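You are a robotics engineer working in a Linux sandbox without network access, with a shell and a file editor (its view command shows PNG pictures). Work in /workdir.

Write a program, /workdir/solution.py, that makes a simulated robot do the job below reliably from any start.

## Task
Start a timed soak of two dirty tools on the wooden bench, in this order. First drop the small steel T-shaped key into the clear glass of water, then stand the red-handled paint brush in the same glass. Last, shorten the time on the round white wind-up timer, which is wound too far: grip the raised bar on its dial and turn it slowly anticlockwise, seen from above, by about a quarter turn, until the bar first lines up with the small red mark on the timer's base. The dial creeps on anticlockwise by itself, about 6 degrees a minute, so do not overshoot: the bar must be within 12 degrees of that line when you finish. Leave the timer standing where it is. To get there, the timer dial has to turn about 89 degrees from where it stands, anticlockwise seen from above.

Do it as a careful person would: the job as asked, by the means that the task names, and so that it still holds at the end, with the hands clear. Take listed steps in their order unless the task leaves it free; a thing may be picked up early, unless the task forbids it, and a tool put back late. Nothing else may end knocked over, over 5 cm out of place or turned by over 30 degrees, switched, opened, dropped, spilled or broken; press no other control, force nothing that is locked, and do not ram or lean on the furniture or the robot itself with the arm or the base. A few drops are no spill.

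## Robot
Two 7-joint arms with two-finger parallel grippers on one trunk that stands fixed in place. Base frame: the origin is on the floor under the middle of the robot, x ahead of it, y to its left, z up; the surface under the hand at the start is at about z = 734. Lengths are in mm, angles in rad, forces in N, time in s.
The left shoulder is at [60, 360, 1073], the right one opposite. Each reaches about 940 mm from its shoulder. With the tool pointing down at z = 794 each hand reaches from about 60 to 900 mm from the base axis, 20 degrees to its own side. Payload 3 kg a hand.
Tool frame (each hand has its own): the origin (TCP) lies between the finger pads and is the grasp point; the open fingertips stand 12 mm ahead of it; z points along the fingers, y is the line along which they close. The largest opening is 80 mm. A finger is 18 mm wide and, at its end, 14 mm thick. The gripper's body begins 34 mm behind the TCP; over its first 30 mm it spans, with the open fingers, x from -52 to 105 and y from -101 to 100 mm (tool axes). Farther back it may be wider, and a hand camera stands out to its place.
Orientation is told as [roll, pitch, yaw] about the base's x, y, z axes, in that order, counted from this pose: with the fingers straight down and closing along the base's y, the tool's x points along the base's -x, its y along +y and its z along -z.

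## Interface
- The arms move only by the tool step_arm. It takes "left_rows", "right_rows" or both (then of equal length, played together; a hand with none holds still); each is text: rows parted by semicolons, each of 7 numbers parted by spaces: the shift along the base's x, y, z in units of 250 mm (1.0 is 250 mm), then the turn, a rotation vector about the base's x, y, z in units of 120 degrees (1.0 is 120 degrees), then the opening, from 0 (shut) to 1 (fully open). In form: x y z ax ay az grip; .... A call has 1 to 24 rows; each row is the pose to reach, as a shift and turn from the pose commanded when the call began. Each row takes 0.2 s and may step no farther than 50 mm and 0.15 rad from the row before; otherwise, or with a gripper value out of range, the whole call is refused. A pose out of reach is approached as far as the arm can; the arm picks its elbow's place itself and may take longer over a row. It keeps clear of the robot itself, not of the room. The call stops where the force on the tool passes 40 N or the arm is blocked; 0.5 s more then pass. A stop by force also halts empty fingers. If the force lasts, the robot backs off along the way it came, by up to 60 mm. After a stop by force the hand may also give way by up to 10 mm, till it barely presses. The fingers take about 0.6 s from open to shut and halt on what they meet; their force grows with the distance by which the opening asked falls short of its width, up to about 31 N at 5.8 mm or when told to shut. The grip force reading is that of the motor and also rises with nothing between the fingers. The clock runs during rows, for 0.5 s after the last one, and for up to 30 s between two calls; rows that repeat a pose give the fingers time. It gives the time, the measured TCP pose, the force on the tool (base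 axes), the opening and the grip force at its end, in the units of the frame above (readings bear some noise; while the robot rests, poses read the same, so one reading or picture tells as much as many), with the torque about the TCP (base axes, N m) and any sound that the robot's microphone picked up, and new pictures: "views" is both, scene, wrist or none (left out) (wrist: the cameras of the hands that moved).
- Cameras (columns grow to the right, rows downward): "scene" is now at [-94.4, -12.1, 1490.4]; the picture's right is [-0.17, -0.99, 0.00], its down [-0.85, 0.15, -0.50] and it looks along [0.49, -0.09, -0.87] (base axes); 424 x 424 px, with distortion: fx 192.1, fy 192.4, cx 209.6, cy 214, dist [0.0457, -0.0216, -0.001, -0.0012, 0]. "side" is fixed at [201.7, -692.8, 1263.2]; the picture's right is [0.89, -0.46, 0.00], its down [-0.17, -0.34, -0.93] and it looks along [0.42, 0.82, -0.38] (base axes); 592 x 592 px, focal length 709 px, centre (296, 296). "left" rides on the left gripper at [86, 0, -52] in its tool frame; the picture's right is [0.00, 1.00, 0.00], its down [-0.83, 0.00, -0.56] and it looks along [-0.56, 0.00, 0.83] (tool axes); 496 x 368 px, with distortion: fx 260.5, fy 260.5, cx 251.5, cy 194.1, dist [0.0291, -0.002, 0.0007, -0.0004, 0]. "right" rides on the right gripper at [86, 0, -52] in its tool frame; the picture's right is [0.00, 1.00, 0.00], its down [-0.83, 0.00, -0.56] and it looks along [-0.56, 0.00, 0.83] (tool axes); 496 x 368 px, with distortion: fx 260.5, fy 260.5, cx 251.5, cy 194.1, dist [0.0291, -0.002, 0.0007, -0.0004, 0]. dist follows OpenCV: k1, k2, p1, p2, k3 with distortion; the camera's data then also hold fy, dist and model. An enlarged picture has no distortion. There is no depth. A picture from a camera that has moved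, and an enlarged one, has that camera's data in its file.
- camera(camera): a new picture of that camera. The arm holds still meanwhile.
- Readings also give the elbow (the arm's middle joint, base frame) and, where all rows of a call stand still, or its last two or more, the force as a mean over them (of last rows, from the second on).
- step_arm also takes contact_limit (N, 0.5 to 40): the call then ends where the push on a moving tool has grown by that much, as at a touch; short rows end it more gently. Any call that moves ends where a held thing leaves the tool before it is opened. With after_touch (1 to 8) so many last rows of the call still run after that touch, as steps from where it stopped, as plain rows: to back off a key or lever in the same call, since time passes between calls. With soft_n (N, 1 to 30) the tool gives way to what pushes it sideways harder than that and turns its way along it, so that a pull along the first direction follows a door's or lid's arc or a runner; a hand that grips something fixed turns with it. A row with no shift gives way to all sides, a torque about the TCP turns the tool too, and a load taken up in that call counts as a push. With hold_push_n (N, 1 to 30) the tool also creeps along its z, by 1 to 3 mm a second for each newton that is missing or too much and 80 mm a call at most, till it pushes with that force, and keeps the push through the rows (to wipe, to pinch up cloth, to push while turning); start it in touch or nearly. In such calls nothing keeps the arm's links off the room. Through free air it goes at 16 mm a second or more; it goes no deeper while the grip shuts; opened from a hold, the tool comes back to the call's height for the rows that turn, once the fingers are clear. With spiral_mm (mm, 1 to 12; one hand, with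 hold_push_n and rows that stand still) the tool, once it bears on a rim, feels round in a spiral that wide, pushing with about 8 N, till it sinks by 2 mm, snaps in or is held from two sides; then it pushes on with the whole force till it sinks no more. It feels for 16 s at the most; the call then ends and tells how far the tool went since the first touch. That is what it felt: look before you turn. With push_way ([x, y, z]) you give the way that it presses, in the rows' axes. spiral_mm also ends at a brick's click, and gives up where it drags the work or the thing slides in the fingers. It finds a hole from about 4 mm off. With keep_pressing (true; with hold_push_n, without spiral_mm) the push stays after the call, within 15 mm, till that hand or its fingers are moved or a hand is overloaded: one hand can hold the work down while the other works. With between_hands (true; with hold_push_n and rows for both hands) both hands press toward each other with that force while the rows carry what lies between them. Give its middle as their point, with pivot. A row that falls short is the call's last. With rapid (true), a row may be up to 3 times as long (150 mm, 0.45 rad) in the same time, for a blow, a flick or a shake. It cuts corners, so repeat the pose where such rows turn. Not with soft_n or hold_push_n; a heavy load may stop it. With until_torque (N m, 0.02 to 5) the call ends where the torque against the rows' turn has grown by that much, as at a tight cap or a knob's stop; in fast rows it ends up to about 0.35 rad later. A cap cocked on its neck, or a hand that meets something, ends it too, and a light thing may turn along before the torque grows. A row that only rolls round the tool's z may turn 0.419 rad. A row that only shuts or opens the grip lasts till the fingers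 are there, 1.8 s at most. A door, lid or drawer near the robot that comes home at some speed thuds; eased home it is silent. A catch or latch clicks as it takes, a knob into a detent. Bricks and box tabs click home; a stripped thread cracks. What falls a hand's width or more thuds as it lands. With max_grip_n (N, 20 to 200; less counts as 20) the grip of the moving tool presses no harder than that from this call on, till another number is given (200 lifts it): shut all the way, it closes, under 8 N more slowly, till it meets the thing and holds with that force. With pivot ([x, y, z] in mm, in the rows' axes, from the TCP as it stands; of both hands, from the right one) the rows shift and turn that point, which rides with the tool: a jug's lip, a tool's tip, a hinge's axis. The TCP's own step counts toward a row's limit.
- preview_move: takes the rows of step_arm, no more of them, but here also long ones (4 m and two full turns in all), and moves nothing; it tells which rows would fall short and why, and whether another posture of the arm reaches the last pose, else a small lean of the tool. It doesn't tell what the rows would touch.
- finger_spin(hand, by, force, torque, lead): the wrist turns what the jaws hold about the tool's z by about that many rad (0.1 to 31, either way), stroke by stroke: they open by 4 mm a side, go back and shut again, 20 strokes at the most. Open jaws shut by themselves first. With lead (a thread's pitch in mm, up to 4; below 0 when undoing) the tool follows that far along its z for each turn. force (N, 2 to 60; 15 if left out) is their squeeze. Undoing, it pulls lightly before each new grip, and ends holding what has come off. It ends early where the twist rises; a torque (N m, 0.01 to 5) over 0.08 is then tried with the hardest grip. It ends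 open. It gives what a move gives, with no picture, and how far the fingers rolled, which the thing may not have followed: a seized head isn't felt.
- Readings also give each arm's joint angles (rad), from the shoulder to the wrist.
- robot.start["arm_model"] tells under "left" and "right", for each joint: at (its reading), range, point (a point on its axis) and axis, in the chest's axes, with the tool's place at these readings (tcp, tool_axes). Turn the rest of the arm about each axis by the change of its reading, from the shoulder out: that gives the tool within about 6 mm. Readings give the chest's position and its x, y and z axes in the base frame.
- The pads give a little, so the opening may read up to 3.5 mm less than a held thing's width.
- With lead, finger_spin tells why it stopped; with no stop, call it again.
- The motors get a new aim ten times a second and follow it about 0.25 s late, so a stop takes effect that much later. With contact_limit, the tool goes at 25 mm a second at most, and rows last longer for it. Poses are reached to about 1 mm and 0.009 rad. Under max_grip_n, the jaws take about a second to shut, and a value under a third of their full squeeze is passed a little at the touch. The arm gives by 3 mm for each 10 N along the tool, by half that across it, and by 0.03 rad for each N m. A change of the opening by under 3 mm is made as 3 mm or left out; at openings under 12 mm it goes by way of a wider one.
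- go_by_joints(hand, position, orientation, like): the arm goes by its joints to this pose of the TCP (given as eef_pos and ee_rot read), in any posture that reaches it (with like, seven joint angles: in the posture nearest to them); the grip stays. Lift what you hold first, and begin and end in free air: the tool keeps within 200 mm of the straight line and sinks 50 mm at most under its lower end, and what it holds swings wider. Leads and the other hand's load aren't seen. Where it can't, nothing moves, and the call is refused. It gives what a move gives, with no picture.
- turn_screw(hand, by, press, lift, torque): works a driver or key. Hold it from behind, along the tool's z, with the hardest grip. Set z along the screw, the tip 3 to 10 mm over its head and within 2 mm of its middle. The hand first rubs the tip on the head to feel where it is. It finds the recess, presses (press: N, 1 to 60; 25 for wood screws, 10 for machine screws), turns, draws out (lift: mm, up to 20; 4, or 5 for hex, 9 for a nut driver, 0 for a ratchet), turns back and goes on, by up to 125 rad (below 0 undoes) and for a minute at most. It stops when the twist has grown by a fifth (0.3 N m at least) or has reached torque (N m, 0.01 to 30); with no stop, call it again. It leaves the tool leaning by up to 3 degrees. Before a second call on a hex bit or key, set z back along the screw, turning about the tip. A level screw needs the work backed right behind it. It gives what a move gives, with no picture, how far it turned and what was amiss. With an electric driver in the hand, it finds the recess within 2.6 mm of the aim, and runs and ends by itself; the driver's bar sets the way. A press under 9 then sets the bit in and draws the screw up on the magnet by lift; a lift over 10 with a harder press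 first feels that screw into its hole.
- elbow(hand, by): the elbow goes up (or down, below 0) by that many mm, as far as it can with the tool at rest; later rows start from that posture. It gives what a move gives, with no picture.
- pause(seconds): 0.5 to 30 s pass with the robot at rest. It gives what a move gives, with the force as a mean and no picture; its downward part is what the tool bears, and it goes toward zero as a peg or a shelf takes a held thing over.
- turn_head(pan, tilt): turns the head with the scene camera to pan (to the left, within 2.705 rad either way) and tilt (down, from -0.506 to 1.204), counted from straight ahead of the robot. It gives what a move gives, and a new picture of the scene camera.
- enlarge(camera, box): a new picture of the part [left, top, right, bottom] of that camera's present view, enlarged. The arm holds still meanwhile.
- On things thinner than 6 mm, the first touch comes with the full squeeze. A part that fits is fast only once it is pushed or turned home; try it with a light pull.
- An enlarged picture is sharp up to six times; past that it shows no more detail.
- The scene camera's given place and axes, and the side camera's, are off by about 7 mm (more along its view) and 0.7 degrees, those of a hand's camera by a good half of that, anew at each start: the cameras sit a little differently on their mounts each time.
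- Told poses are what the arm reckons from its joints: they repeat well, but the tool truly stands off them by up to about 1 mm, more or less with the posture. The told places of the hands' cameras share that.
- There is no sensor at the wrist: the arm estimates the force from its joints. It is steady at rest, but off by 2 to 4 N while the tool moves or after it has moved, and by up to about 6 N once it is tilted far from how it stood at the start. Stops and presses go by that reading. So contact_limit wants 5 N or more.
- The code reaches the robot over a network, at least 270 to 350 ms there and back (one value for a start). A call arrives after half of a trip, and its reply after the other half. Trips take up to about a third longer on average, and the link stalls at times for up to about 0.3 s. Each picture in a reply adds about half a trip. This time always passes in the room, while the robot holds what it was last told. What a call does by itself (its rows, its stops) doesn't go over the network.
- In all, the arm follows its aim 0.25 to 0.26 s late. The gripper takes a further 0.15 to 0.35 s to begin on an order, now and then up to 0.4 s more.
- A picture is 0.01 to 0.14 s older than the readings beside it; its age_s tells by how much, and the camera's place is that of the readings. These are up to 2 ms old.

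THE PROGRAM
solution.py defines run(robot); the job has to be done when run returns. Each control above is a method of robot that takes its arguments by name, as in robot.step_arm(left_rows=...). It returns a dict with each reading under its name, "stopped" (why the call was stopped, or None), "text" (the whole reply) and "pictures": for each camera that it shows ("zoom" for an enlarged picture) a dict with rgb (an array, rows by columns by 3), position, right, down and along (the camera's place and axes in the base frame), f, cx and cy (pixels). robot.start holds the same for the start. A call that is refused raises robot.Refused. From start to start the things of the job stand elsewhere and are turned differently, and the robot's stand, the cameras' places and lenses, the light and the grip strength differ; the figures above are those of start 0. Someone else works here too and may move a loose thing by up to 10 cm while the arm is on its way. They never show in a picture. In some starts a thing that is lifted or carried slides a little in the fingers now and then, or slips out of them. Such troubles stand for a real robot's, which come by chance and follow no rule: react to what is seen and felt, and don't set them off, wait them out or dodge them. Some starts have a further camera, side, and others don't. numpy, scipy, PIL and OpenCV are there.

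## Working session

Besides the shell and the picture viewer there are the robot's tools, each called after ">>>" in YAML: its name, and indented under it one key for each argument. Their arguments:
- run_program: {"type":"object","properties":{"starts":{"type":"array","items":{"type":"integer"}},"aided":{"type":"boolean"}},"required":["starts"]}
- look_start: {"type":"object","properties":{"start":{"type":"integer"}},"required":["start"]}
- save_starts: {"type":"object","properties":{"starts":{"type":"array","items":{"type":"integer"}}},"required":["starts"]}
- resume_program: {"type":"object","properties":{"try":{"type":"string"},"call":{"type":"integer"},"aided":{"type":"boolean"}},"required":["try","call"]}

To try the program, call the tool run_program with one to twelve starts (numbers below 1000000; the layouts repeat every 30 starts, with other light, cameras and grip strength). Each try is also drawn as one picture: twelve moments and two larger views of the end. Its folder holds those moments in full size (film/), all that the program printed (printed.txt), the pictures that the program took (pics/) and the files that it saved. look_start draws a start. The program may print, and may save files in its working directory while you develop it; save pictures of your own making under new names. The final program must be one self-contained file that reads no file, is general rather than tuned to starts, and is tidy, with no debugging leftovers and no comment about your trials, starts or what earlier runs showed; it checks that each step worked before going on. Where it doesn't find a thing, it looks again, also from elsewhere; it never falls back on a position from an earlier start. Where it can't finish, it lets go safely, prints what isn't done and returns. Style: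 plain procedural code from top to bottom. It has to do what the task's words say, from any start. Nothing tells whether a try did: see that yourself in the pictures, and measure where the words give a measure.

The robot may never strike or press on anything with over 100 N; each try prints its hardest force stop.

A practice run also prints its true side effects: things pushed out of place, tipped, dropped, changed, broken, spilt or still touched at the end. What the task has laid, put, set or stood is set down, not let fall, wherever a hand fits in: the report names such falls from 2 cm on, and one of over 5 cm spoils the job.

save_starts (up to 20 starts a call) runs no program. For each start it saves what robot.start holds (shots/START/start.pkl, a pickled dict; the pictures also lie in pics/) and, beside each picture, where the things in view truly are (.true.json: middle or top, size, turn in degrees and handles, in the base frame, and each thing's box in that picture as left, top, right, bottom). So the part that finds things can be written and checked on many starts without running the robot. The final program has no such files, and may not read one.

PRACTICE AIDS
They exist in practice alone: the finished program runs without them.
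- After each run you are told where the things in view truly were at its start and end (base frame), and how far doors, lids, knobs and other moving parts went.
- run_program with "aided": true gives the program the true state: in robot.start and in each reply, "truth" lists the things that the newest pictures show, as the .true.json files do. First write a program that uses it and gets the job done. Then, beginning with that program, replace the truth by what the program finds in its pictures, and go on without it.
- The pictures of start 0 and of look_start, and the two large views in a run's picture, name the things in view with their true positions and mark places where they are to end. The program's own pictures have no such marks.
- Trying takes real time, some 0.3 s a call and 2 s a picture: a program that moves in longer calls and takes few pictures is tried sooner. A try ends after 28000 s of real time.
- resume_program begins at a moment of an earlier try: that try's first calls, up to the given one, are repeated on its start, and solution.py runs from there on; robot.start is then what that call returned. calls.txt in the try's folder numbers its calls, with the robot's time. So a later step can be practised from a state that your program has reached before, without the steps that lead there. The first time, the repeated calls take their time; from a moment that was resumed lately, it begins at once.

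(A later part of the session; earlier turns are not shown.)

View /workdir/view/chk1040.png

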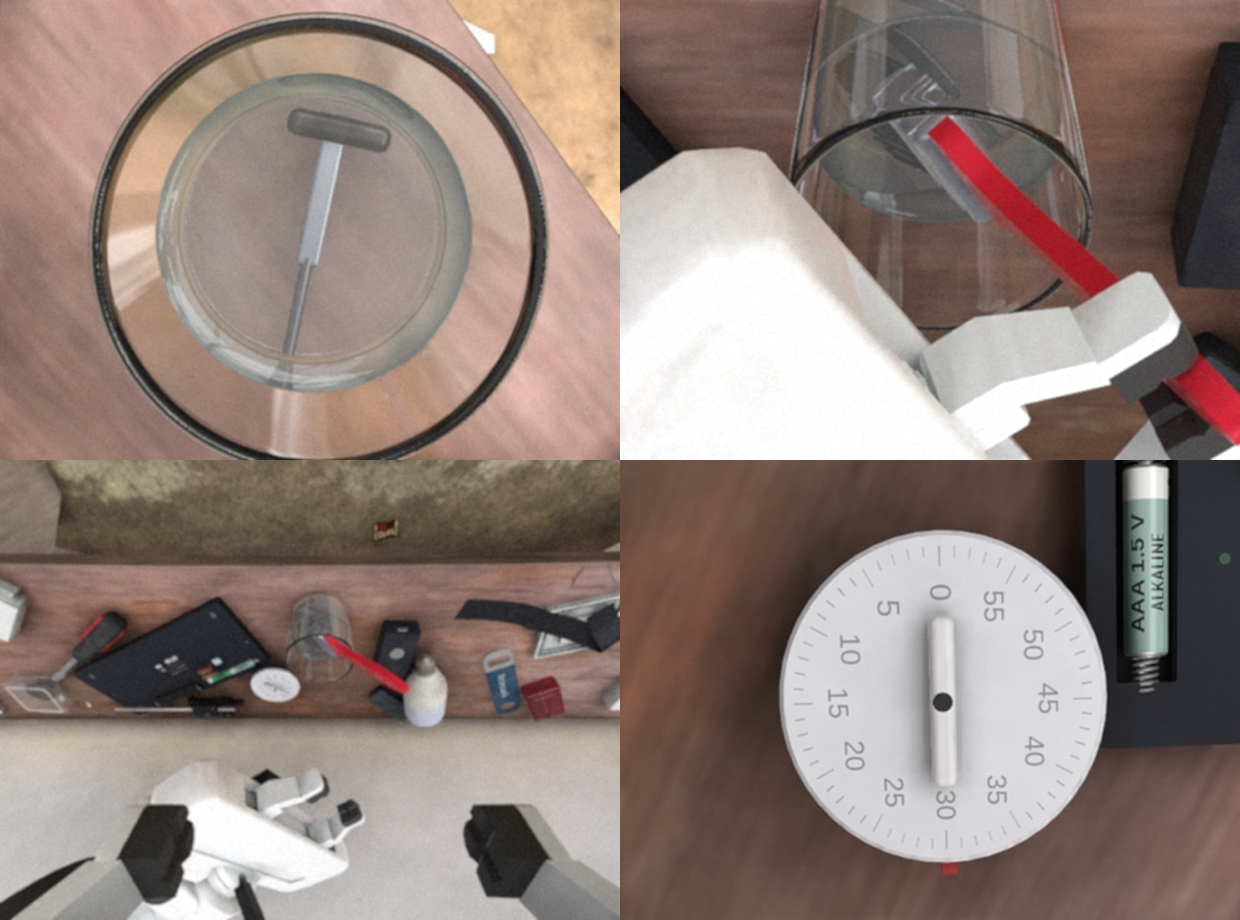

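View /workdir/view/chk1040b.png

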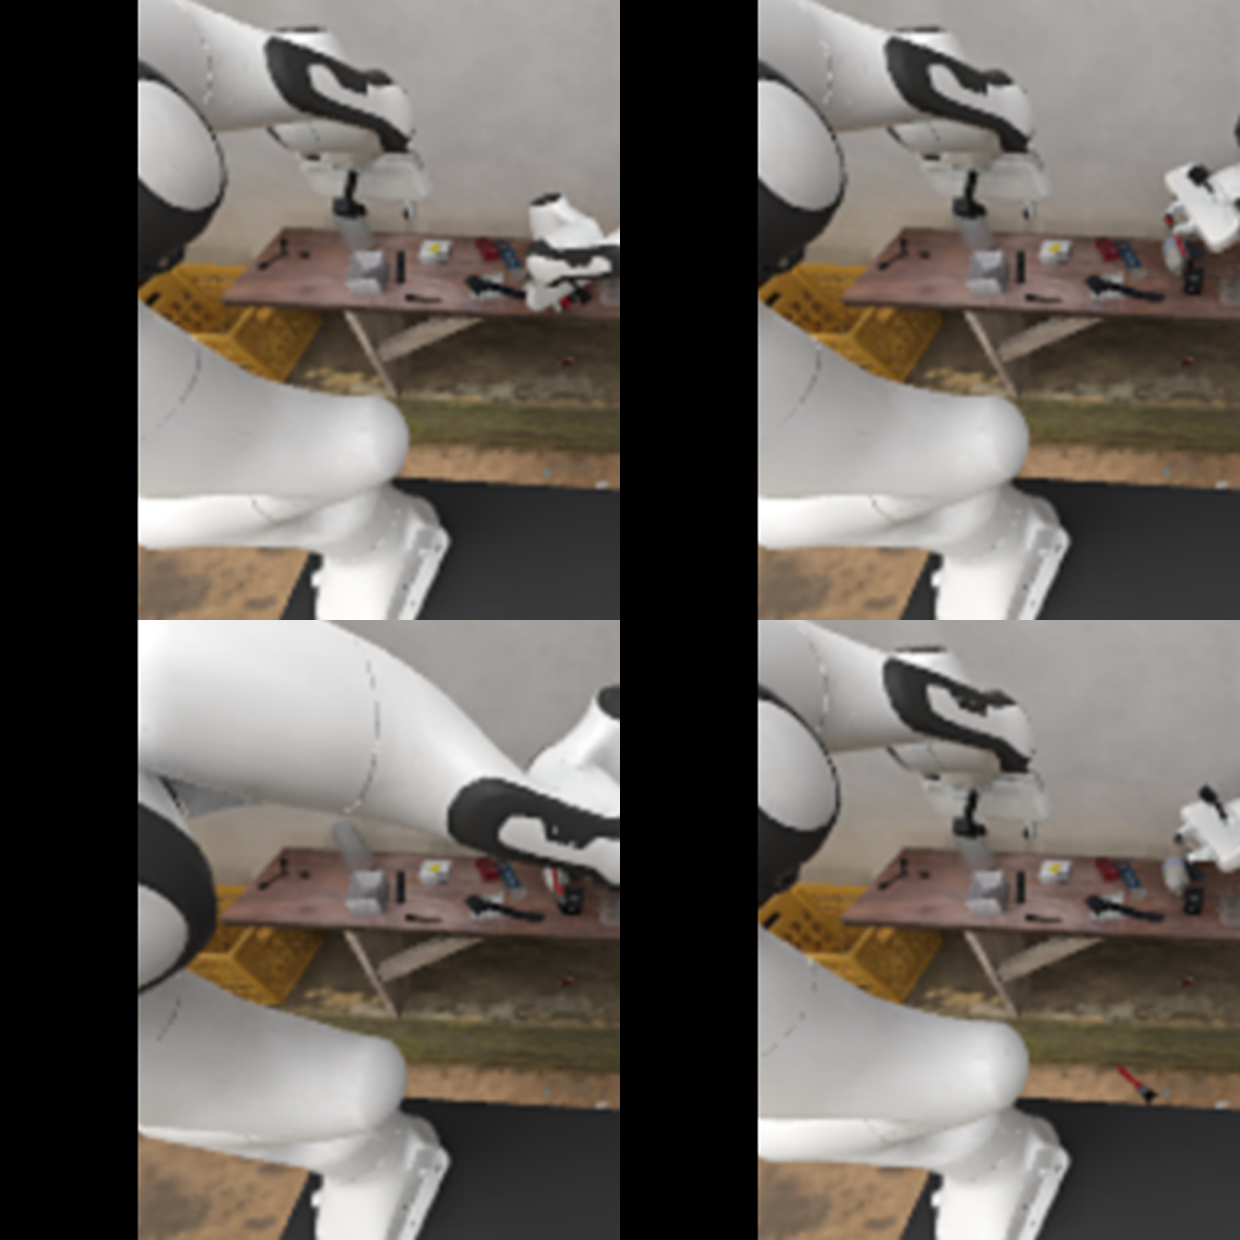

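>>> run_program:
  starts: [2011,2012,2013,2015,2016,2017,2018,2019,2020,2022]

```text
start 2011: the program ran to its end; ended at 204 s after 98 calls; force stops 0; side effects: none; picture: runs/055_start2011/film.png
truly, at the start (base frame, mm): small steel t key middle [602.0, -79.0, 738.0], turned -5.0 degrees; glass tumbler middle [595.0, -8.0, 780.0], turned -90.0 degrees; medium red paint brush middle [641.0, 116.0, 741.0], turned 31.0 degrees; timer dial middle [717.0, -113.0, 763.0], turned to 268.9 degrees (shut 0.0, open 330.0); black webbing strap middle [617.0, 261.0, 743.0], its own corners [[614.0, 134.0, 735.0], [606.0, 294.0, 747.0], [587.0, 318.0, 741.0], [584.0, 141.0, 735.0]], 88% lying open; keyboard power slider middle [676.0, -195.0, 751.0], slid to 0.0 (shut 0.0, open 5.0); brown capacitor middle [690.0, -215.0, 757.0], turned -64.0 degrees; black and red screwdriver middle [661.0, -382.0, 749.0], turned -53.0 degrees; brown capacitor middle [699.0, -211.0, 757.0], turned -63.0 degrees; pale grey light switch middle [627.0, 298.0, 740.0], turned -73.0 degrees; grey aaa battery middle [691.0, -161.0, 747.0], turned -63.0 degrees; black power adapter middle [651.0, 61.0, 749.0], turned 176.0 degrees; green aaa battery middle [711.0, -200.0, 747.0], turned -63.0 degrees; black keyboard middle [696.0, -271.0, 745.0], turned -63.0 degrees; big led bulb middle [720.0, 115.0, 766.0], turned -76.0 degrees; round wind-up timer middle [717.0, -113.0, 747.0], turned -63.0 degrees
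truly, at the end (base frame, mm): small steel t key middle [594.0, -8.0, 750.0], turned -18.0 degrees; glass tumbler middle [595.0, -8.0, 780.0], turned -90.0 degrees; medium red paint brush middle [572.0, 20.0, 832.0], turned -52.0 degrees; timer dial middle [718.0, -111.0, 763.0], turned to 183.6 degrees (shut 0.0, open 330.0); junction box lid middle [582.0, -459.0, 758.0], turned -134.0 degrees; black aerial middle [570.0, 450.0, 740.0], turned -90.0 degrees; white junction box middle [579.0, -455.0, 745.0], turned -134.0 degrees; black and red screwdriver middle [661.0, -382.0, 749.0], turned -53.0 degrees; blue plastic clip middle [599.0, -598.0, 744.0], turned -90.0 degrees; white card insert middle [630.0, 610.0, 763.0], turned -167.0 degrees; pale grey light switch middle [627.0, 298.0, 740.0], turned -73.0 degrees; black webbing strap middle [617.0, 262.0, 743.0], its own corners [[614.0, 134.0, 735.0], [606.0, 295.0, 747.0], [587.0, 318.0, 741.0], [584.0, 141.0, 735.0]], 88% lying open; black trim bar middle [688.0, 557.0, 741.0], turned -159.0 degrees; round yellow sticker middle [746.0, 470.0, 762.0], its own corners [[735.0, 481.0, 762.0], [735.0, 459.0, 762.0], [761.0, 459.0, 762.0], [761.0, 481.0, 762.0]], 100% lying open; clear case lid middle [752.0, -500.0, 760.0], turned to -0.0 degrees (shut 0.0, open 150.0); small black speaker middle [744.0, -494.0, 746.0], turned 174.0 degrees
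truly, parts that move: timer dial turns from 0 (shut) to 330 (open) degrees: 268.9 at the start, 183.6 to 268.9 on the way, 183.6 at the end; keyboard power slider slides from 0 (shut) to 5 (open) mm: 0 at the start, 0 to 0 on the way, 0 at the end; clear case lid turns from 0 (shut) to 150 (open) degrees: -0 at the start, -0 to -0 on the way, -0 at the end; keyboard battery spring slides from 0 (shut) to 6 (open) mm: 2.6 at the start, 2.6 to 2.6 on the way, 2.6 at the end; carriage guide rod slides from 0 (shut) to 26 (open) mm: 0 at the start, 0 to 0 on the way, 0 at the end

start 2012: the program ran to its end; ended at 203 s after 99 calls; force stops 0; side effects: none; picture: runs/055_start2012/film.png
truly, at the start (base frame, mm): small steel t key middle [766.0, -27.0, 738.0], turned -154.0 degrees; glass tumbler middle [645.0, -8.0, 780.0], turned -90.0 degrees; medium red paint brush middle [691.0, 116.0, 741.0], turned 31.0 degrees; timer dial middle [767.0, -113.0, 763.0], turned to 268.8 degrees (shut 0.0, open 330.0); black webbing strap middle [667.0, 261.0, 743.0], its own corners [[664.0, 134.0, 735.0], [656.0, 294.0, 747.0], [637.0, 318.0, 741.0], [634.0, 141.0, 735.0]], 88% lying open; pale grey light switch middle [677.0, 298.0, 740.0], turned -73.0 degrees; black aerial middle [620.0, 450.0, 740.0], turned -90.0 degrees; black power adapter middle [701.0, 61.0, 749.0], turned 176.0 degrees; big led bulb middle [770.0, 115.0, 766.0], turned -76.0 degrees; blue bottle opener middle [796.0, 257.0, 736.0], turned -150.0 degrees; red perfume bottle middle [821.0, 329.0, 749.0], turned 35.0 degrees; keyboard power slider middle [726.0, -195.0, 751.0], slid to 0.0 (shut 0.0, open 5.0); brown capacitor middle [740.0, -215.0, 757.0], turned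 -64.0 degrees; brown capacitor middle [749.0, -211.0, 757.0], turned -63.0 degrees; grey aaa battery middle [741.0, -161.0, 747.0], turned -63.0 degrees; black and red screwdriver middle [711.0, -382.0, 749.0], turned -53.0 degrees
truly, at the end (base frame, mm): small steel t key middle [646.0, -6.0, 750.0], turned -166.0 degrees; glass tumbler middle [645.0, -8.0, 780.0], turned -90.0 degrees; medium red paint brush middle [627.0, 19.0, 829.0], turned -57.0 degrees; timer dial middle [767.0, -112.0, 763.0], turned to 182.7 degrees (shut 0.0, open 330.0); junction box lid middle [632.0, -459.0, 758.0], turned -134.0 degrees; black aerial middle [620.0, 450.0, 740.0], turned -90.0 degrees; white junction box middle [629.0, -455.0, 745.0], turned -134.0 degrees; black and red screwdriver middle [711.0, -382.0, 749.0], turned -53.0 degrees; blue plastic clip middle [649.0, -598.0, 744.0], turned -90.0 degrees; white card insert middle [680.0, 610.0, 763.0], turned -167.0 degrees; pale grey light switch middle [677.0, 298.0, 740.0], turned -73.0 degrees; black trim bar middle [738.0, 557.0, 741.0], turned -159.0 degrees; black webbing strap middle [667.0, 261.0, 743.0], its own corners [[664.0, 134.0, 735.0], [656.0, 295.0, 747.0], [637.0, 318.0, 741.0], [634.0, 141.0, 735.0]], 88% lying open; round yellow sticker middle [796.0, 470.0, 762.0], its own corners [[785.0, 481.0, 762.0], [785.0, 459.0, 762.0], [811.0, 459.0, 762.0], [811.0, 481.0, 762.0]], 100% lying open; clear case lid middle [802.0, -500.0, 760.0], turned to -0.0 degrees (shut 0.0, open 150.0); small black speaker middle [794.0, -494.0, 746.0], turned 174.0 degrees
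truly, parts that move: timer dial turns from 0 (shut) to 330 (open) degrees: 268.8 at the start, 182.7 to 268.8 on the way, 182.7 at the end; keyboard power slider slides from 0 (shut) to 5 (open) mm: 0 at the start, 0 to 0 on the way, 0 at the end; clear case lid turns from 0 (shut) to 150 (open) degrees: -0 at the start, -0 to -0 on the way, -0 at the end; keyboard battery spring slides from 0 (shut) to 6 (open) mm: 2.6 at the start, 2.6 to 2.6 on the way, 2.6 at the end; carriage guide rod slides from 0 (shut) to 26 (open) mm: 0 at the start, 0 to 0 on the way, 0 at the end

start 2013: the program ran to its end; ended at 383 s after 186 calls; force stops 0; side effects: none; picture: runs/055_start2013/film.png
truly, at the start (base frame, mm): small steel t key middle [635.0, 31.0, 738.0], turned -41.0 degrees; glass tumbler middle [545.0, 42.0, 780.0], turned -90.0 degrees; medium red paint brush middle [591.0, 167.0, 741.0], turned 31.0 degrees; timer dial middle [667.0, -63.0, 763.0], turned to 268.8 degrees (shut 0.0, open 330.0); black webbing strap middle [566.0, 312.0, 743.0], its own corners [[564.0, 185.0, 735.0], [556.0, 345.0, 747.0], [537.0, 368.0, 741.0], [534.0, 192.0, 735.0]], 88% lying open; pale grey light switch middle [577.0, 348.0, 740.0], turned -73.0 degrees; big led bulb middle [670.0, 165.0, 766.0], turned -76.0 degrees; blue bottle opener middle [696.0, 307.0, 736.0], turned -150.0 degrees; red perfume bottle middle [721.0, 379.0, 749.0], turned 35.0 degrees; black power adapter middle [601.0, 111.0, 749.0], turned 176.0 degrees; perfume bottle sprayer middle [762.0, 408.0, 749.0], slid to -0.0 (shut 0.0, open 2.0); keyboard power slider middle [626.0, -145.0, 751.0], slid to 0.0 (shut 0.0, open 5.0); brown capacitor middle [640.0,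 -165.0, 757.0], turned -64.0 degrees; brown capacitor middle [649.0, -160.0, 757.0], turned -63.0 degrees; grey aaa battery middle [641.0, -111.0, 747.0], turned -63.0 degrees; round yellow sticker middle [696.0, 520.0, 762.0], its own corners [[685.0, 531.0, 762.0], [685.0, 509.0, 762.0], [711.0, 509.0, 762.0], [711.0, 531.0, 762.0]], 100% lying open
truly, at the end (base frame, mm): small steel t key middle [545.0, 43.0, 750.0], turned -60.0 degrees; glass tumbler middle [545.0, 42.0, 780.0], turned -90.0 degrees; medium red paint brush middle [526.0, 72.0, 832.0], turned -59.0 degrees; timer dial middle [667.0, -62.0, 763.0], turned to 183.2 degrees (shut 0.0, open 330.0); junction box lid middle [532.0, -409.0, 758.0], turned -134.0 degrees; white junction box middle [529.0, -405.0, 745.0], turned -134.0 degrees; black aerial middle [520.0, 500.0, 740.0], turned -90.0 degrees; blue plastic clip middle [549.0, -548.0, 744.0], turned -90.0 degrees; pale grey light switch middle [577.0, 348.0, 740.0], turned -73.0 degrees; black webbing strap middle [566.0, 312.0, 743.0], its own corners [[564.0, 185.0, 735.0], [556.0, 345.0, 747.0], [537.0, 368.0, 741.0], [534.0, 192.0, 735.0]], 88% lying open; black and red screwdriver middle [611.0, -332.0, 749.0], turned -53.0 degrees; clear case lid middle [702.0, -450.0, 760.0], turned to -0.0 degrees (shut 0.0, open 150.0); round yellow sticker middle [696.0, 520.0, 762.0], its own corners [[685.0, 531.0, 762.0], [685.0, 509.0, 762.0], [711.0, 509.0, 762.0], [711.0, 531.0, 762.0]], 100% lying open; white card insert middle [580.0, 660.0, 763.0], turned -167.0 degrees; small black speaker middle [694.0, -444.0, 746.0], turned 174.0 degrees; black trim bar middle [638.0, 607.0, 741.0], turned -159.0 degrees
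truly, parts that move: timer dial turns from 0 (shut) to 330 (open) degrees: 268.8 at the start, 183.2 to 268.8 on the way, 183.2 at the end; perfume bottle sprayer slides from 0 (shut) to 2 (open) mm: -0 at the start, -0 to -0 on the way, -0 at the end; keyboard power slider slides from 0 (shut) to 5 (open) mm: 0 at the start, 0 to 0 on the way, 0 at the end; keyboard battery spring slides from 0 (shut) to 6 (open) mm: 2.6 at the start, 2.6 to 2.6 on the way, 2.6 at the end; clear case lid turns from 0 (shut) to 150 (open) degrees: -0 at the start, -0 to -0 on the way, -0 at the end; carriage guide rod slides from 0 (shut) to 26 (open) mm: 0 at the start, 0 to 0 on the way, 0 at the end

start 2015: the program ran to its end; ended at 251 s after 127 calls; force stops 0; side effects: none; picture: runs/055_start2015/film.png
truly, at the start (base frame, mm): small steel t key middle [673.0, -55.0, 738.0], turned 150.0 degrees; glass tumbler middle [541.0, -86.0, 780.0], turned 41.0 degrees; medium red paint brush middle [591.0, 66.0, 741.0], turned 31.0 degrees; timer dial middle [667.0, -163.0, 763.0], turned to 268.9 degrees (shut 0.0, open 330.0); keyboard power slider middle [626.0, -245.0, 751.0], slid to 0.0 (shut 0.0, open 5.0); brown capacitor middle [640.0, -265.0, 757.0], turned -64.0 degrees; brown capacitor middle [649.0, -260.0, 757.0], turned -63.0 degrees; black and red screwdriver middle [611.0, -432.0, 749.0], turned -53.0 degrees; grey aaa battery middle [641.0, -211.0, 747.0], turned -63.0 degrees; green aaa battery middle [661.0, -250.0, 747.0], turned -63.0 degrees; black keyboard middle [646.0, -321.0, 745.0], turned -63.0 degrees; black webbing strap middle [566.0, 212.0, 743.0], its own corners [[564.0, 84.0, 735.0], [556.0, 244.0, 747.0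], [537.0, 268.0, 741.0], [534.0, 91.0, 735.0]], 88% lying open; round wind-up timer middle [667.0, -163.0, 747.0], turned -63.0 degrees; black power adapter middle [601.0, 11.0, 749.0], turned 176.0 degrees; big led bulb middle [670.0, 65.0, 766.0], turned -76.0 degrees; pale grey light switch middle [577.0, 248.0, 740.0], turned -73.0 degrees
truly, at the end (base frame, mm): small steel t key middle [543.0, -86.0, 748.0], turned -164.0 degrees; glass tumbler middle [541.0, -86.0, 780.0], turned 41.0 degrees; medium red paint brush middle [525.0, -58.0, 829.0], turned -60.0 degrees; timer dial middle [668.0, -161.0, 763.0], turned to 181.8 degrees (shut 0.0, open 330.0); junction box lid middle [532.0, -509.0, 758.0], turned -134.0 degrees; black aerial middle [520.0, 400.0, 740.0], turned -90.0 degrees; white junction box middle [529.0, -505.0, 745.0], turned -134.0 degrees; black and red screwdriver middle [611.0, -432.0, 749.0], turned -53.0 degrees; white card insert middle [580.0, 560.0, 763.0], turned -167.0 degrees; black trim bar middle [638.0, 507.0, 741.0], turned -159.0 degrees; blue plastic clip middle [549.0, -648.0, 744.0], turned -90.0 degrees; round yellow sticker middle [696.0, 420.0, 762.0], its own corners [[685.0, 431.0, 762.0], [685.0, 409.0, 762.0], [711.0, 409.0, 762.0], [711.0, 431.0, 762.0]], 100% lying open; black keyboard middle [646.0, -321.0, 745.0], turned -63.0 degrees; white power adapter middle [696.0, 421.0, 748.0], turned -90.0 degrees; pale grey light switch middle [577.0, 248.0, 740.0], turned -73.0 degrees; clear case lid middle [702.0, -550.0, 760.0], turned to -0.0 degrees (shut 0.0, open 150.0)
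truly, parts that move: timer dial turns from 0 (shut) to 330 (open) degrees: 268.9 at the start, 181.8 to 268.9 on the way, 181.8 at the end; keyboard power slider slides from 0 (shut) to 5 (open) mm: 0 at the start, 0 to 0 on the way, 0 at the end; clear case lid turns from 0 (shut) to 150 (open) degrees: -0 at the start, -0 to -0 on the way, -0 at the end; keyboard battery spring slides from 0 (shut) to 6 (open) mm: 2.6 at the start, 2.6 to 2.6 on the way, 2.6 at the end; perfume bottle sprayer slides from 0 (shut) to 2 (open) mm: -0 at the start, -0 to -0 on the way, -0 at the end; carriage guide rod slides from 0 (shut) to 26 (open) mm: 0 at the start, 0 to 0 on the way, 0 at the end

start 2016: the program ran to its end; ended at 197 s after 97 calls; force stops 0; side effects: none; picture: runs/055_start2016/film.png
truly, at the start (base frame, mm): small steel t key middle [695.0, 35.0, 738.0], turned -6.0 degrees; glass tumbler middle [595.0, 42.0, 780.0], turned -90.0 degrees; medium red paint brush middle [641.0, 166.0, 741.0], turned 31.0 degrees; timer dial middle [717.0, -63.0, 763.0], turned to 268.9 degrees (shut 0.0, open 330.0); brown capacitor middle [690.0, -165.0, 757.0], turned -64.0 degrees; black and red screwdriver middle [661.0, -332.0, 749.0], turned -53.0 degrees; brown capacitor middle [699.0, -161.0, 757.0], turned -63.0 degrees; keyboard power slider middle [676.0, -145.0, 751.0], slid to 0.0 (shut 0.0, open 5.0); black keyboard middle [696.0, -221.0, 745.0], turned -63.0 degrees; black webbing strap middle [617.0, 311.0, 743.0], its own corners [[614.0, 184.0, 735.0], [606.0, 344.0, 747.0], [587.0, 368.0, 741.0], [584.0, 191.0, 735.0]], 88% lying open; green aaa battery middle [711.0, -150.0, 747.0], turned -63.0 degrees; grey aaa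 battery middle [691.0, -111.0, 747.0], turned -63.0 degrees; pale grey light switch middle [627.0, 348.0, 740.0], turned -73.0 degrees; carriage guide rod middle [791.0, -245.0, 752.0], slid to 0.0 (shut 0.0, open 26.0); junction box lid middle [582.0, -409.0, 758.0], turned -134.0 degrees; round wind-up timer middle [717.0, -63.0, 747.0], turned -63.0 degrees
truly, at the end (base frame, mm): small steel t key middle [594.0, 42.0, 750.0], turned -24.0 degrees; glass tumbler middle [595.0, 42.0, 780.0], turned -90.0 degrees; medium red paint brush middle [573.0, 71.0, 832.0], turned -53.0 degrees; timer dial middle [717.0, -62.0, 763.0], turned to 182.5 degrees (shut 0.0, open 330.0); junction box lid middle [582.0, -409.0, 758.0], turned -134.0 degrees; white junction box middle [579.0, -405.0, 745.0], turned -134.0 degrees; black aerial middle [570.0, 500.0, 740.0], turned -90.0 degrees; blue plastic clip middle [599.0, -548.0, 744.0], turned -90.0 degrees; pale grey light switch middle [627.0, 348.0, 740.0], turned -73.0 degrees; black webbing strap middle [617.0, 311.0, 743.0], its own corners [[614.0, 184.0, 735.0], [606.0, 344.0, 747.0], [587.0, 368.0, 741.0], [584.0, 191.0, 735.0]], 88% lying open; black and red screwdriver middle [661.0, -332.0, 749.0], turned -53.0 degrees; clear case lid middle [752.0, -450.0, 760.0], turned to -0.0 degrees (shut 0.0, open 150.0); round yellow sticker middle [746.0, 520.0, 762.0], its own corners [[735.0, 531.0, 762.0], [735.0, 509.0, 762.0], [761.0, 509.0, 762.0], [761.0, 531.0, 762.0]], 100% lying open; white card insert middle [630.0, 660.0, 763.0], turned -167.0 degrees; small black speaker middle [744.0, -444.0, 746.0], turned 174.0 degrees; black trim bar middle [688.0, 607.0, 741.0], turned -159.0 degrees
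truly, parts that move: timer dial turns from 0 (shut) to 330 (open) degrees: 268.9 at the start, 182.5 to 268.9 on the way, 182.5 at the end; keyboard power slider slides from 0 (shut) to 5 (open) mm: 0 at the start, 0 to 0 on the way, 0 at the end; carriage guide rod slides from 0 (shut) to 26 (open) mm: 0 at the start, 0 to 0 on the way, 0 at the end; clear case lid turns from 0 (shut) to 150 (open) degrees: -0 at the start, -0 to -0 on the way, -0 at the end; keyboard battery spring slides from 0 (shut) to 6 (open) mm: 2.6 at the start, 2.6 to 2.6 on the way, 2.6 at the end

start 2017: the program ran to its end; ended at 205 s after 98 calls; force stops 0; side effects: none; picture: runs/055_start2017/film.png
truly, at the start (base frame, mm): small steel t key middle [499.0, -199.0, 738.0], turned -94.0 degrees; glass tumbler middle [545.0, -8.0, 780.0], turned -90.0 degrees; medium red paint brush middle [591.0, 116.0, 741.0], turned 31.0 degrees; timer dial middle [667.0, -113.0, 763.0], turned to 268.9 degrees (shut 0.0, open 330.0); black and red screwdriver middle [611.0, -382.0, 749.0], turned -53.0 degrees; brown capacitor middle [640.0, -215.0, 757.0], turned -64.0 degrees; keyboard power slider middle [626.0, -195.0, 751.0], slid to 0.0 (shut 0.0, open 5.0); brown capacitor middle [649.0, -210.0, 757.0], turned -63.0 degrees; black keyboard middle [646.0, -271.0, 745.0], turned -63.0 degrees; grey aaa battery middle [641.0, -161.0, 747.0], turned -63.0 degrees; green aaa battery middle [661.0, -200.0, 747.0], turned -63.0 degrees; junction box lid middle [532.0, -459.0, 758.0], turned -134.0 degrees; white junction box middle [529.0, -455.0, 745.0], turned -134.0 degrees; round wind-up timer middle [667.0, -113.0, 747.0], turned -63.0 degrees; carriage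 guide rod middle [741.0, -295.0, 752.0], slid to 0.0 (shut 0.0, open 26.0); black lens carriage middle [748.0, -225.0, 748.0], turned -90.0 degrees
truly, at the end (base frame, mm): small steel t key middle [545.0, -7.0, 750.0], turned -91.0 degrees; glass tumbler middle [545.0, -8.0, 780.0], turned -90.0 degrees; medium red paint brush middle [529.0, 24.0, 833.0], turned -64.0 degrees; timer dial middle [666.0, -113.0, 763.0], turned to 183.7 degrees (shut 0.0, open 330.0); junction box lid middle [532.0, -459.0, 758.0], turned -134.0 degrees; black aerial middle [520.0, 450.0, 740.0], turned -90.0 degrees; white junction box middle [529.0, -455.0, 745.0], turned -134.0 degrees; black and red screwdriver middle [611.0, -382.0, 749.0], turned -53.0 degrees; blue plastic clip middle [549.0, -598.0, 744.0], turned -90.0 degrees; white card insert middle [580.0, 610.0, 763.0], turned -167.0 degrees; pale grey light switch middle [577.0, 298.0, 740.0], turned -73.0 degrees; black trim bar middle [638.0, 557.0, 741.0], turned -159.0 degrees; black webbing strap middle [567.0, 262.0, 743.0], its own corners [[564.0, 134.0, 735.0], [556.0, 295.0, 747.0], [537.0, 318.0, 741.0], [534.0, 141.0, 735.0]], 88% lying open; round yellow sticker middle [696.0, 470.0, 762.0], its own corners [[685.0, 481.0, 762.0], [685.0, 459.0, 762.0], [711.0, 459.0, 762.0], [711.0, 481.0, 762.0]], 100% lying open; clear case lid middle [702.0, -500.0, 760.0], turned to -0.0 degrees (shut 0.0, open 150.0); small black speaker middle [694.0, -494.0, 746.0], turned 174.0 degrees
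truly, parts that move: timer dial turns from 0 (shut) to 330 (open) degrees: 268.9 at the start, 183.7 to 268.9 on the way, 183.7 at the end; keyboard power slider slides from 0 (shut) to 5 (open) mm: 0 at the start, 0 to 0 on the way, 0 at the end; carriage guide rod slides from 0 (shut) to 26 (open) mm: 0 at the start, 0 to 0 on the way, 0 at the end; clear case lid turns from 0 (shut) to 150 (open) degrees: -0 at the start, -0 to -0 on the way, -0 at the end; keyboard battery spring slides from 0 (shut) to 6 (open) mm: 2.6 at the start, 2.6 to 2.6 on the way, 2.6 at the end

start 2018: the program ran to its end; ended at 197 s after 96 calls; force stops 0; side effects: none; picture: runs/055_start2018/film.png
truly, at the start (base frame, mm): small steel t key middle [661.0, -12.0, 738.0], turned 170.0 degrees; glass tumbler middle [545.0, -8.0, 780.0], turned -90.0 degrees; medium red paint brush middle [591.0, 116.0, 741.0], turned 31.0 degrees; timer dial middle [667.0, -113.0, 763.0], turned to 268.9 degrees (shut 0.0, open 330.0); keyboard power slider middle [626.0, -195.0, 751.0], slid to 0.0 (shut 0.0, open 5.0); brown capacitor middle [640.0, -215.0, 757.0], turned -64.0 degrees; brown capacitor middle [649.0, -210.0, 757.0], turned -63.0 degrees; black webbing strap middle [567.0, 262.0, 743.0], its own corners [[564.0, 134.0, 735.0], [556.0, 294.0, 747.0], [537.0, 318.0, 741.0], [534.0, 141.0, 735.0]], 88% lying open; grey aaa battery middle [641.0, -161.0, 747.0], turned -63.0 degrees; black and red screwdriver middle [611.0, -382.0, 749.0], turned -53.0 degrees; green aaa battery middle [661.0, -200.0, 747.0], turned -63.0 degrees; pale grey light switch middle [577.0, 298.0, 740.0], turned -73.0 degrees; black keyboard middle [646.0, -271.0, 745.0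], turned -63.0 degrees; round wind-up timer middle [667.0, -113.0, 747.0], turned -63.0 degrees; big led bulb middle [670.0, 115.0, 766.0], turned -76.0 degrees; black power adapter middle [601.0, 61.0, 749.0], turned 176.0 degrees
truly, at the end (base frame, mm): small steel t key middle [546.0, -9.0, 750.0], turned 144.0 degrees; glass tumbler middle [545.0, -8.0, 780.0], turned -90.0 degrees; medium red paint brush middle [523.0, 17.0, 831.0], turned -54.0 degrees; timer dial middle [668.0, -111.0, 763.0], turned to 181.9 degrees (shut 0.0, open 330.0); junction box lid middle [532.0, -459.0, 758.0], turned -134.0 degrees; black aerial middle [520.0, 450.0, 740.0], turned -90.0 degrees; white junction box middle [529.0, -455.0, 745.0], turned -134.0 degrees; black and red screwdriver middle [611.0, -382.0, 749.0], turned -53.0 degrees; blue plastic clip middle [549.0, -598.0, 744.0], turned -90.0 degrees; white card insert middle [580.0, 610.0, 763.0], turned -167.0 degrees; pale grey light switch middle [577.0, 298.0, 740.0], turned -73.0 degrees; black trim bar middle [638.0, 557.0, 741.0], turned -159.0 degrees; black webbing strap middle [567.0, 262.0, 743.0], its own corners [[564.0, 134.0, 735.0], [556.0, 295.0, 747.0], [537.0, 318.0, 741.0], [534.0, 141.0, 735.0]], 88% lying open; round yellow sticker middle [696.0, 470.0, 762.0], its own corners [[685.0, 481.0, 762.0], [685.0, 459.0, 762.0], [711.0, 459.0, 762.0], [711.0, 481.0, 762.0]], 100% lying open; clear case lid middle [702.0, -500.0, 760.0], turned to -0.0 degrees (shut 0.0, open 150.0); small black speaker middle [694.0, -494.0, 746.0], turned 174.0 degrees
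truly, parts that move: timer dial turns from 0 (shut) to 330 (open) degrees: 268.9 at the start, 181.9 to 268.9 on the way, 181.9 at the end; keyboard power slider slides from 0 (shut) to 5 (open) mm: 0 at the start, 0 to 0 on the way, 0 at the end; clear case lid turns from 0 (shut) to 150 (open) degrees: -0 at the start, -0 to -0 on the way, -0 at the end; keyboard battery spring slides from 0 (shut) to 6 (open) mm: 2.6 at the start, 2.6 to 2.6 on the way, 2.6 at the end; carriage guide rod slides from 0 (shut) to 26 (open) mm: 0 at the start, 0 to 0 on the way, 0 at the end

start 2019: the program ran to its end; ended at 207 s after 101 calls; force stops 0; side effects: none; picture: runs/055_start2019/film.png
truly, at the start (base frame, mm): small steel t key middle [727.0, 39.0, 738.0], turned 62.0 degrees; glass tumbler middle [619.0, 26.0, 780.0], turned -88.0 degrees; medium red paint brush middle [691.0, 166.0, 741.0], turned 31.0 degrees; timer dial middle [767.0, -63.0, 763.0], turned to 268.9 degrees (shut 0.0, open 330.0); black webbing strap middle [667.0, 311.0, 743.0], its own corners [[664.0, 184.0, 735.0], [656.0, 344.0, 747.0], [637.0, 368.0, 741.0], [634.0, 191.0, 735.0]], 88% lying open; black and red screwdriver middle [711.0, -332.0, 749.0], turned -53.0 degrees; pale grey light switch middle [677.0, 348.0, 740.0], turned -73.0 degrees; junction box lid middle [632.0, -409.0, 758.0], turned -134.0 degrees; keyboard power slider middle [726.0, -145.0, 751.0], slid to 0.0 (shut 0.0, open 5.0); brown capacitor middle [740.0, -165.0, 757.0], turned -64.0 degrees; brown capacitor middle [749.0, -161.0, 757.0], turned -63.0 degrees; black keyboard middle [746.0, -221.0, 745.0], turned -63.0 degrees; white junction box middle [629.0, -405.0, 745.0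], turned -134.0 degrees; grey aaa battery middle [741.0, -111.0, 747.0], turned -63.0 degrees; green aaa battery middle [761.0, -150.0, 747.0], turned -63.0 degrees; black power adapter middle [701.0, 111.0, 749.0], turned 176.0 degrees
truly, at the end (base frame, mm): small steel t key middle [619.0, 24.0, 750.0], turned 65.0 degrees; glass tumbler middle [619.0, 26.0, 780.0], turned -88.0 degrees; medium red paint brush middle [603.0, 54.0, 829.0], turned -61.0 degrees; timer dial middle [766.0, -62.0, 763.0], turned to 182.2 degrees (shut 0.0, open 330.0); junction box lid middle [632.0, -409.0, 758.0], turned -134.0 degrees; white junction box middle [629.0, -405.0, 745.0], turned -134.0 degrees; black aerial middle [620.0, 500.0, 740.0], turned -90.0 degrees; blue plastic clip middle [649.0, -548.0, 744.0], turned -90.0 degrees; pale grey light switch middle [677.0, 348.0, 740.0], turned -73.0 degrees; black webbing strap middle [667.0, 311.0, 743.0], its own corners [[664.0, 184.0, 735.0], [656.0, 344.0, 747.0], [637.0, 368.0, 741.0], [634.0, 191.0, 735.0]], 88% lying open; black and red screwdriver middle [711.0, -332.0, 749.0], turned -53.0 degrees; clear case lid middle [802.0, -450.0, 760.0], turned to -0.0 degrees (shut 0.0, open 150.0); white card insert middle [680.0, 660.0, 763.0], turned -167.0 degrees; round yellow sticker middle [796.0, 520.0, 762.0], its own corners [[785.0, 531.0, 762.0], [785.0, 509.0, 762.0], [811.0, 509.0, 762.0], [811.0, 531.0, 762.0]], 100% lying open; small black speaker middle [794.0, -444.0, 746.0], turned 174.0 degrees; black trim bar middle [738.0, 607.0, 741.0], turned -159.0 degrees
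truly, parts that move: timer dial turns from 0 (shut) to 330 (open) degrees: 268.9 at the start, 182.2 to 268.9 on the way, 182.2 at the end; keyboard power slider slides from 0 (shut) to 5 (open) mm: 0 at the start, 0 to 0 on the way, 0 at the end; clear case lid turns from 0 (shut) to 150 (open) degrees: -0 at the start, -0 to -0 on the way, -0 at the end; keyboard battery spring slides from 0 (shut) to 6 (open) mm: 2.6 at the start, 2.6 to 2.6 on the way, 2.6 at the end; carriage guide rod slides from 0 (shut) to 26 (open) mm: 0 at the start, 0 to 0 on the way, 0 at the end

start 2020: the program ran to its end; ended at 265 s after 126 calls; force stops 0; side effects: none; picture: runs/055_start2020/film.png
truly, at the start (base frame, mm): small steel t key middle [727.0, -11.0, 738.0], turned 80.0 degrees; glass tumbler middle [641.0, -43.0, 780.0], turned 26.0 degrees; medium red paint brush middle [691.0, 117.0, 741.0], turned 31.0 degrees; timer dial middle [767.0, -113.0, 763.0], turned to 268.9 degrees (shut 0.0, open 330.0); black and red screwdriver middle [711.0, -382.0, 749.0], turned -53.0 degrees; keyboard power slider middle [726.0, -195.0, 751.0], slid to 0.0 (shut 0.0, open 5.0); brown capacitor middle [740.0, -215.0, 757.0], turned -64.0 degrees; brown capacitor middle [749.0, -210.0, 757.0], turned -63.0 degrees; black webbing strap middle [666.0, 262.0, 743.0], its own corners [[664.0, 135.0, 735.0], [656.0, 295.0, 747.0], [637.0, 318.0, 741.0], [634.0, 142.0, 735.0]], 88% lying open; junction box lid middle [632.0, -459.0, 758.0], turned -134.0 degrees; grey aaa battery middle [741.0, -161.0, 747.0], turned -63.0 degrees; black keyboard middle [746.0, -271.0, 745.0], turned -63.0 degrees; keyboard battery spring middle [730.0, -139.0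, 746.0], slid to 2.6 (shut 0.0, open 6.0); green aaa battery middle [761.0, -200.0, 747.0], turned -63.0 degrees; pale grey light switch middle [677.0, 298.0, 740.0], turned -73.0 degrees
truly, at the end (base frame, mm): small steel t key middle [640.0, -44.0, 750.0], turned 55.0 degrees; glass tumbler middle [641.0, -43.0, 780.0], turned 26.0 degrees; medium red paint brush middle [624.0, -15.0, 829.0], turned -58.0 degrees; timer dial middle [764.0, -110.0, 763.0], turned to 180.5 degrees (shut 0.0, open 330.0); junction box lid middle [632.0, -459.0, 758.0], turned -134.0 degrees; black aerial middle [620.0, 450.0, 740.0], turned -90.0 degrees; white junction box middle [629.0, -455.0, 745.0], turned -134.0 degrees; black and red screwdriver middle [711.0, -382.0, 749.0], turned -53.0 degrees; blue plastic clip middle [649.0, -598.0, 744.0], turned -90.0 degrees; white card insert middle [680.0, 610.0, 763.0], turned -167.0 degrees; pale grey light switch middle [677.0, 298.0, 740.0], turned -73.0 degrees; black trim bar middle [738.0, 557.0, 741.0], turned -159.0 degrees; black webbing strap middle [666.0, 262.0, 743.0], its own corners [[664.0, 135.0, 735.0], [656.0, 295.0, 747.0], [637.0, 318.0, 741.0], [634.0, 142.0, 735.0]], 88% lying open; round yellow sticker middle [796.0, 470.0, 762.0], its own corners [[785.0, 481.0, 762.0], [785.0, 459.0, 762.0], [811.0, 459.0, 762.0], [811.0, 481.0, 762.0]], 100% lying open; clear case lid middle [802.0, -500.0, 760.0], turned to -0.0 degrees (shut 0.0, open 150.0); small black speaker middle [794.0, -494.0, 746.0], turned 174.0 degrees
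truly, parts that move: timer dial turns from 0 (shut) to 330 (open) degrees: 268.9 at the start, 180.5 to 268.9 on the way, 180.5 at the end; keyboard power slider slides from 0 (shut) to 5 (open) mm: 0 at the start, 0 to 0 on the way, 0 at the end; keyboard battery spring slides from 0 (shut) to 6 (open) mm: 2.6 at the start, 2.6 to 2.6 on the way, 2.6 at the end; clear case lid turns from 0 (shut) to 150 (open) degrees: -0 at the start, -0 to -0 on the way, -0 at the end; carriage guide rod slides from 0 (shut) to 26 (open) mm: 0 at the start, 0 to 0 on the way, 0 at the end

start 2022: the program ran to its end; ended at 204 s after 98 calls; force stops 0; side effects: none; picture: runs/055_start2022/film.png
truly, at the start (base frame, mm): small steel t key middle [530.0, -87.0, 738.0], turned 0.0 degrees; glass tumbler middle [545.0, -8.0, 780.0], turned -90.0 degrees; medium red paint brush middle [591.0, 117.0, 741.0], turned 31.0 degrees; timer dial middle [667.0, -113.0, 763.0], turned to 268.8 degrees (shut 0.0, open 330.0); black webbing strap middle [566.0, 262.0, 743.0], its own corners [[564.0, 135.0, 735.0], [556.0, 295.0, 747.0], [537.0, 318.0, 741.0], [534.0, 142.0, 735.0]], 88% lying open; big led bulb middle [670.0, 115.0, 766.0], turned -76.0 degrees; pale grey light switch middle [577.0, 298.0, 740.0], turned -73.0 degrees; blue bottle opener middle [696.0, 257.0, 736.0], turned -150.0 degrees; red perfume bottle middle [721.0, 329.0, 749.0], turned 35.0 degrees; black power adapter middle [601.0, 61.0, 749.0], turned 176.0 degrees; grey battery cover middle [740.0, 83.0, 741.0], turned -133.0 degrees; brown capacitor middle [640.0, -215.0, 757.0], turned -64.0 degrees; keyboard power slider middle [626.0, -195.0, 751.0], slid to 0.0 (shut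 0.0, open 5.0); brown capacitor middle [649.0, -210.0, 757.0], turned -63.0 degrees; perfume bottle sprayer middle [762.0, 358.0, 749.0], slid to -0.0 (shut 0.0, open 2.0); black and red screwdriver middle [611.0, -382.0, 749.0], turned -53.0 degrees
truly, at the end (base frame, mm): small steel t key middle [544.0, -8.0, 750.0], turned 20.0 degrees; glass tumbler middle [545.0, -8.0, 780.0], turned -90.0 degrees; medium red paint brush middle [529.0, 20.0, 829.0], turned -60.0 degrees; timer dial middle [666.0, -112.0, 763.0], turned to 182.1 degrees (shut 0.0, open 330.0); junction box lid middle [532.0, -459.0, 758.0], turned -134.0 degrees; black aerial middle [520.0, 450.0, 740.0], turned -90.0 degrees; white junction box middle [529.0, -455.0, 745.0], turned -134.0 degrees; black and red screwdriver middle [611.0, -382.0, 749.0], turned -53.0 degrees; white card insert middle [580.0, 610.0, 763.0], turned -167.0 degrees; pale grey light switch middle [577.0, 298.0, 740.0], turned -73.0 degrees; black webbing strap middle [566.0, 262.0, 743.0], its own corners [[564.0, 135.0, 735.0], [556.0, 295.0, 747.0], [537.0, 318.0, 741.0], [534.0, 142.0, 735.0]], 88% lying open; black trim bar middle [638.0, 557.0, 741.0], turned -159.0 degrees; round yellow sticker middle [696.0, 470.0, 762.0], its own corners [[685.0, 481.0, 762.0], [685.0, 459.0, 762.0], [711.0, 459.0, 762.0], [711.0, 481.0, 762.0]], 100% lying open; clear case lid middle [702.0, -500.0, 760.0], turned to -0.0 degrees (shut 0.0, open 150.0); small black speaker middle [694.0, -494.0, 746.0], turned 174.0 degrees; white power adapter middle [696.0, 471.0, 748.0], turned -90.0 degrees
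truly, parts that move: timer dial turns from 0 (shut) to 330 (open) degrees: 268.8 at the start, 182.1 to 268.8 on the way, 182.1 at the end; keyboard power slider slides from 0 (shut) to 5 (open) mm: 0 at the start, 0 to 0 on the way, 0 at the end; perfume bottle sprayer slides from 0 (shut) to 2 (open) mm: -0 at the start, -0 to -0 on the way, -0 at the end; keyboard battery spring slides from 0 (shut) to 6 (open) mm: 2.6 at the start, 2.6 to 2.6 on the way, 2.6 at the end; clear case lid turns from 0 (shut) to 150 (open) degrees: -0 at the start, -0 to -0 on the way, -0 at the end; carriage guide rod slides from 0 (shut) to 26 (open) mm: 0 at the start, 0 to 0 on the way, 0 at the end
```

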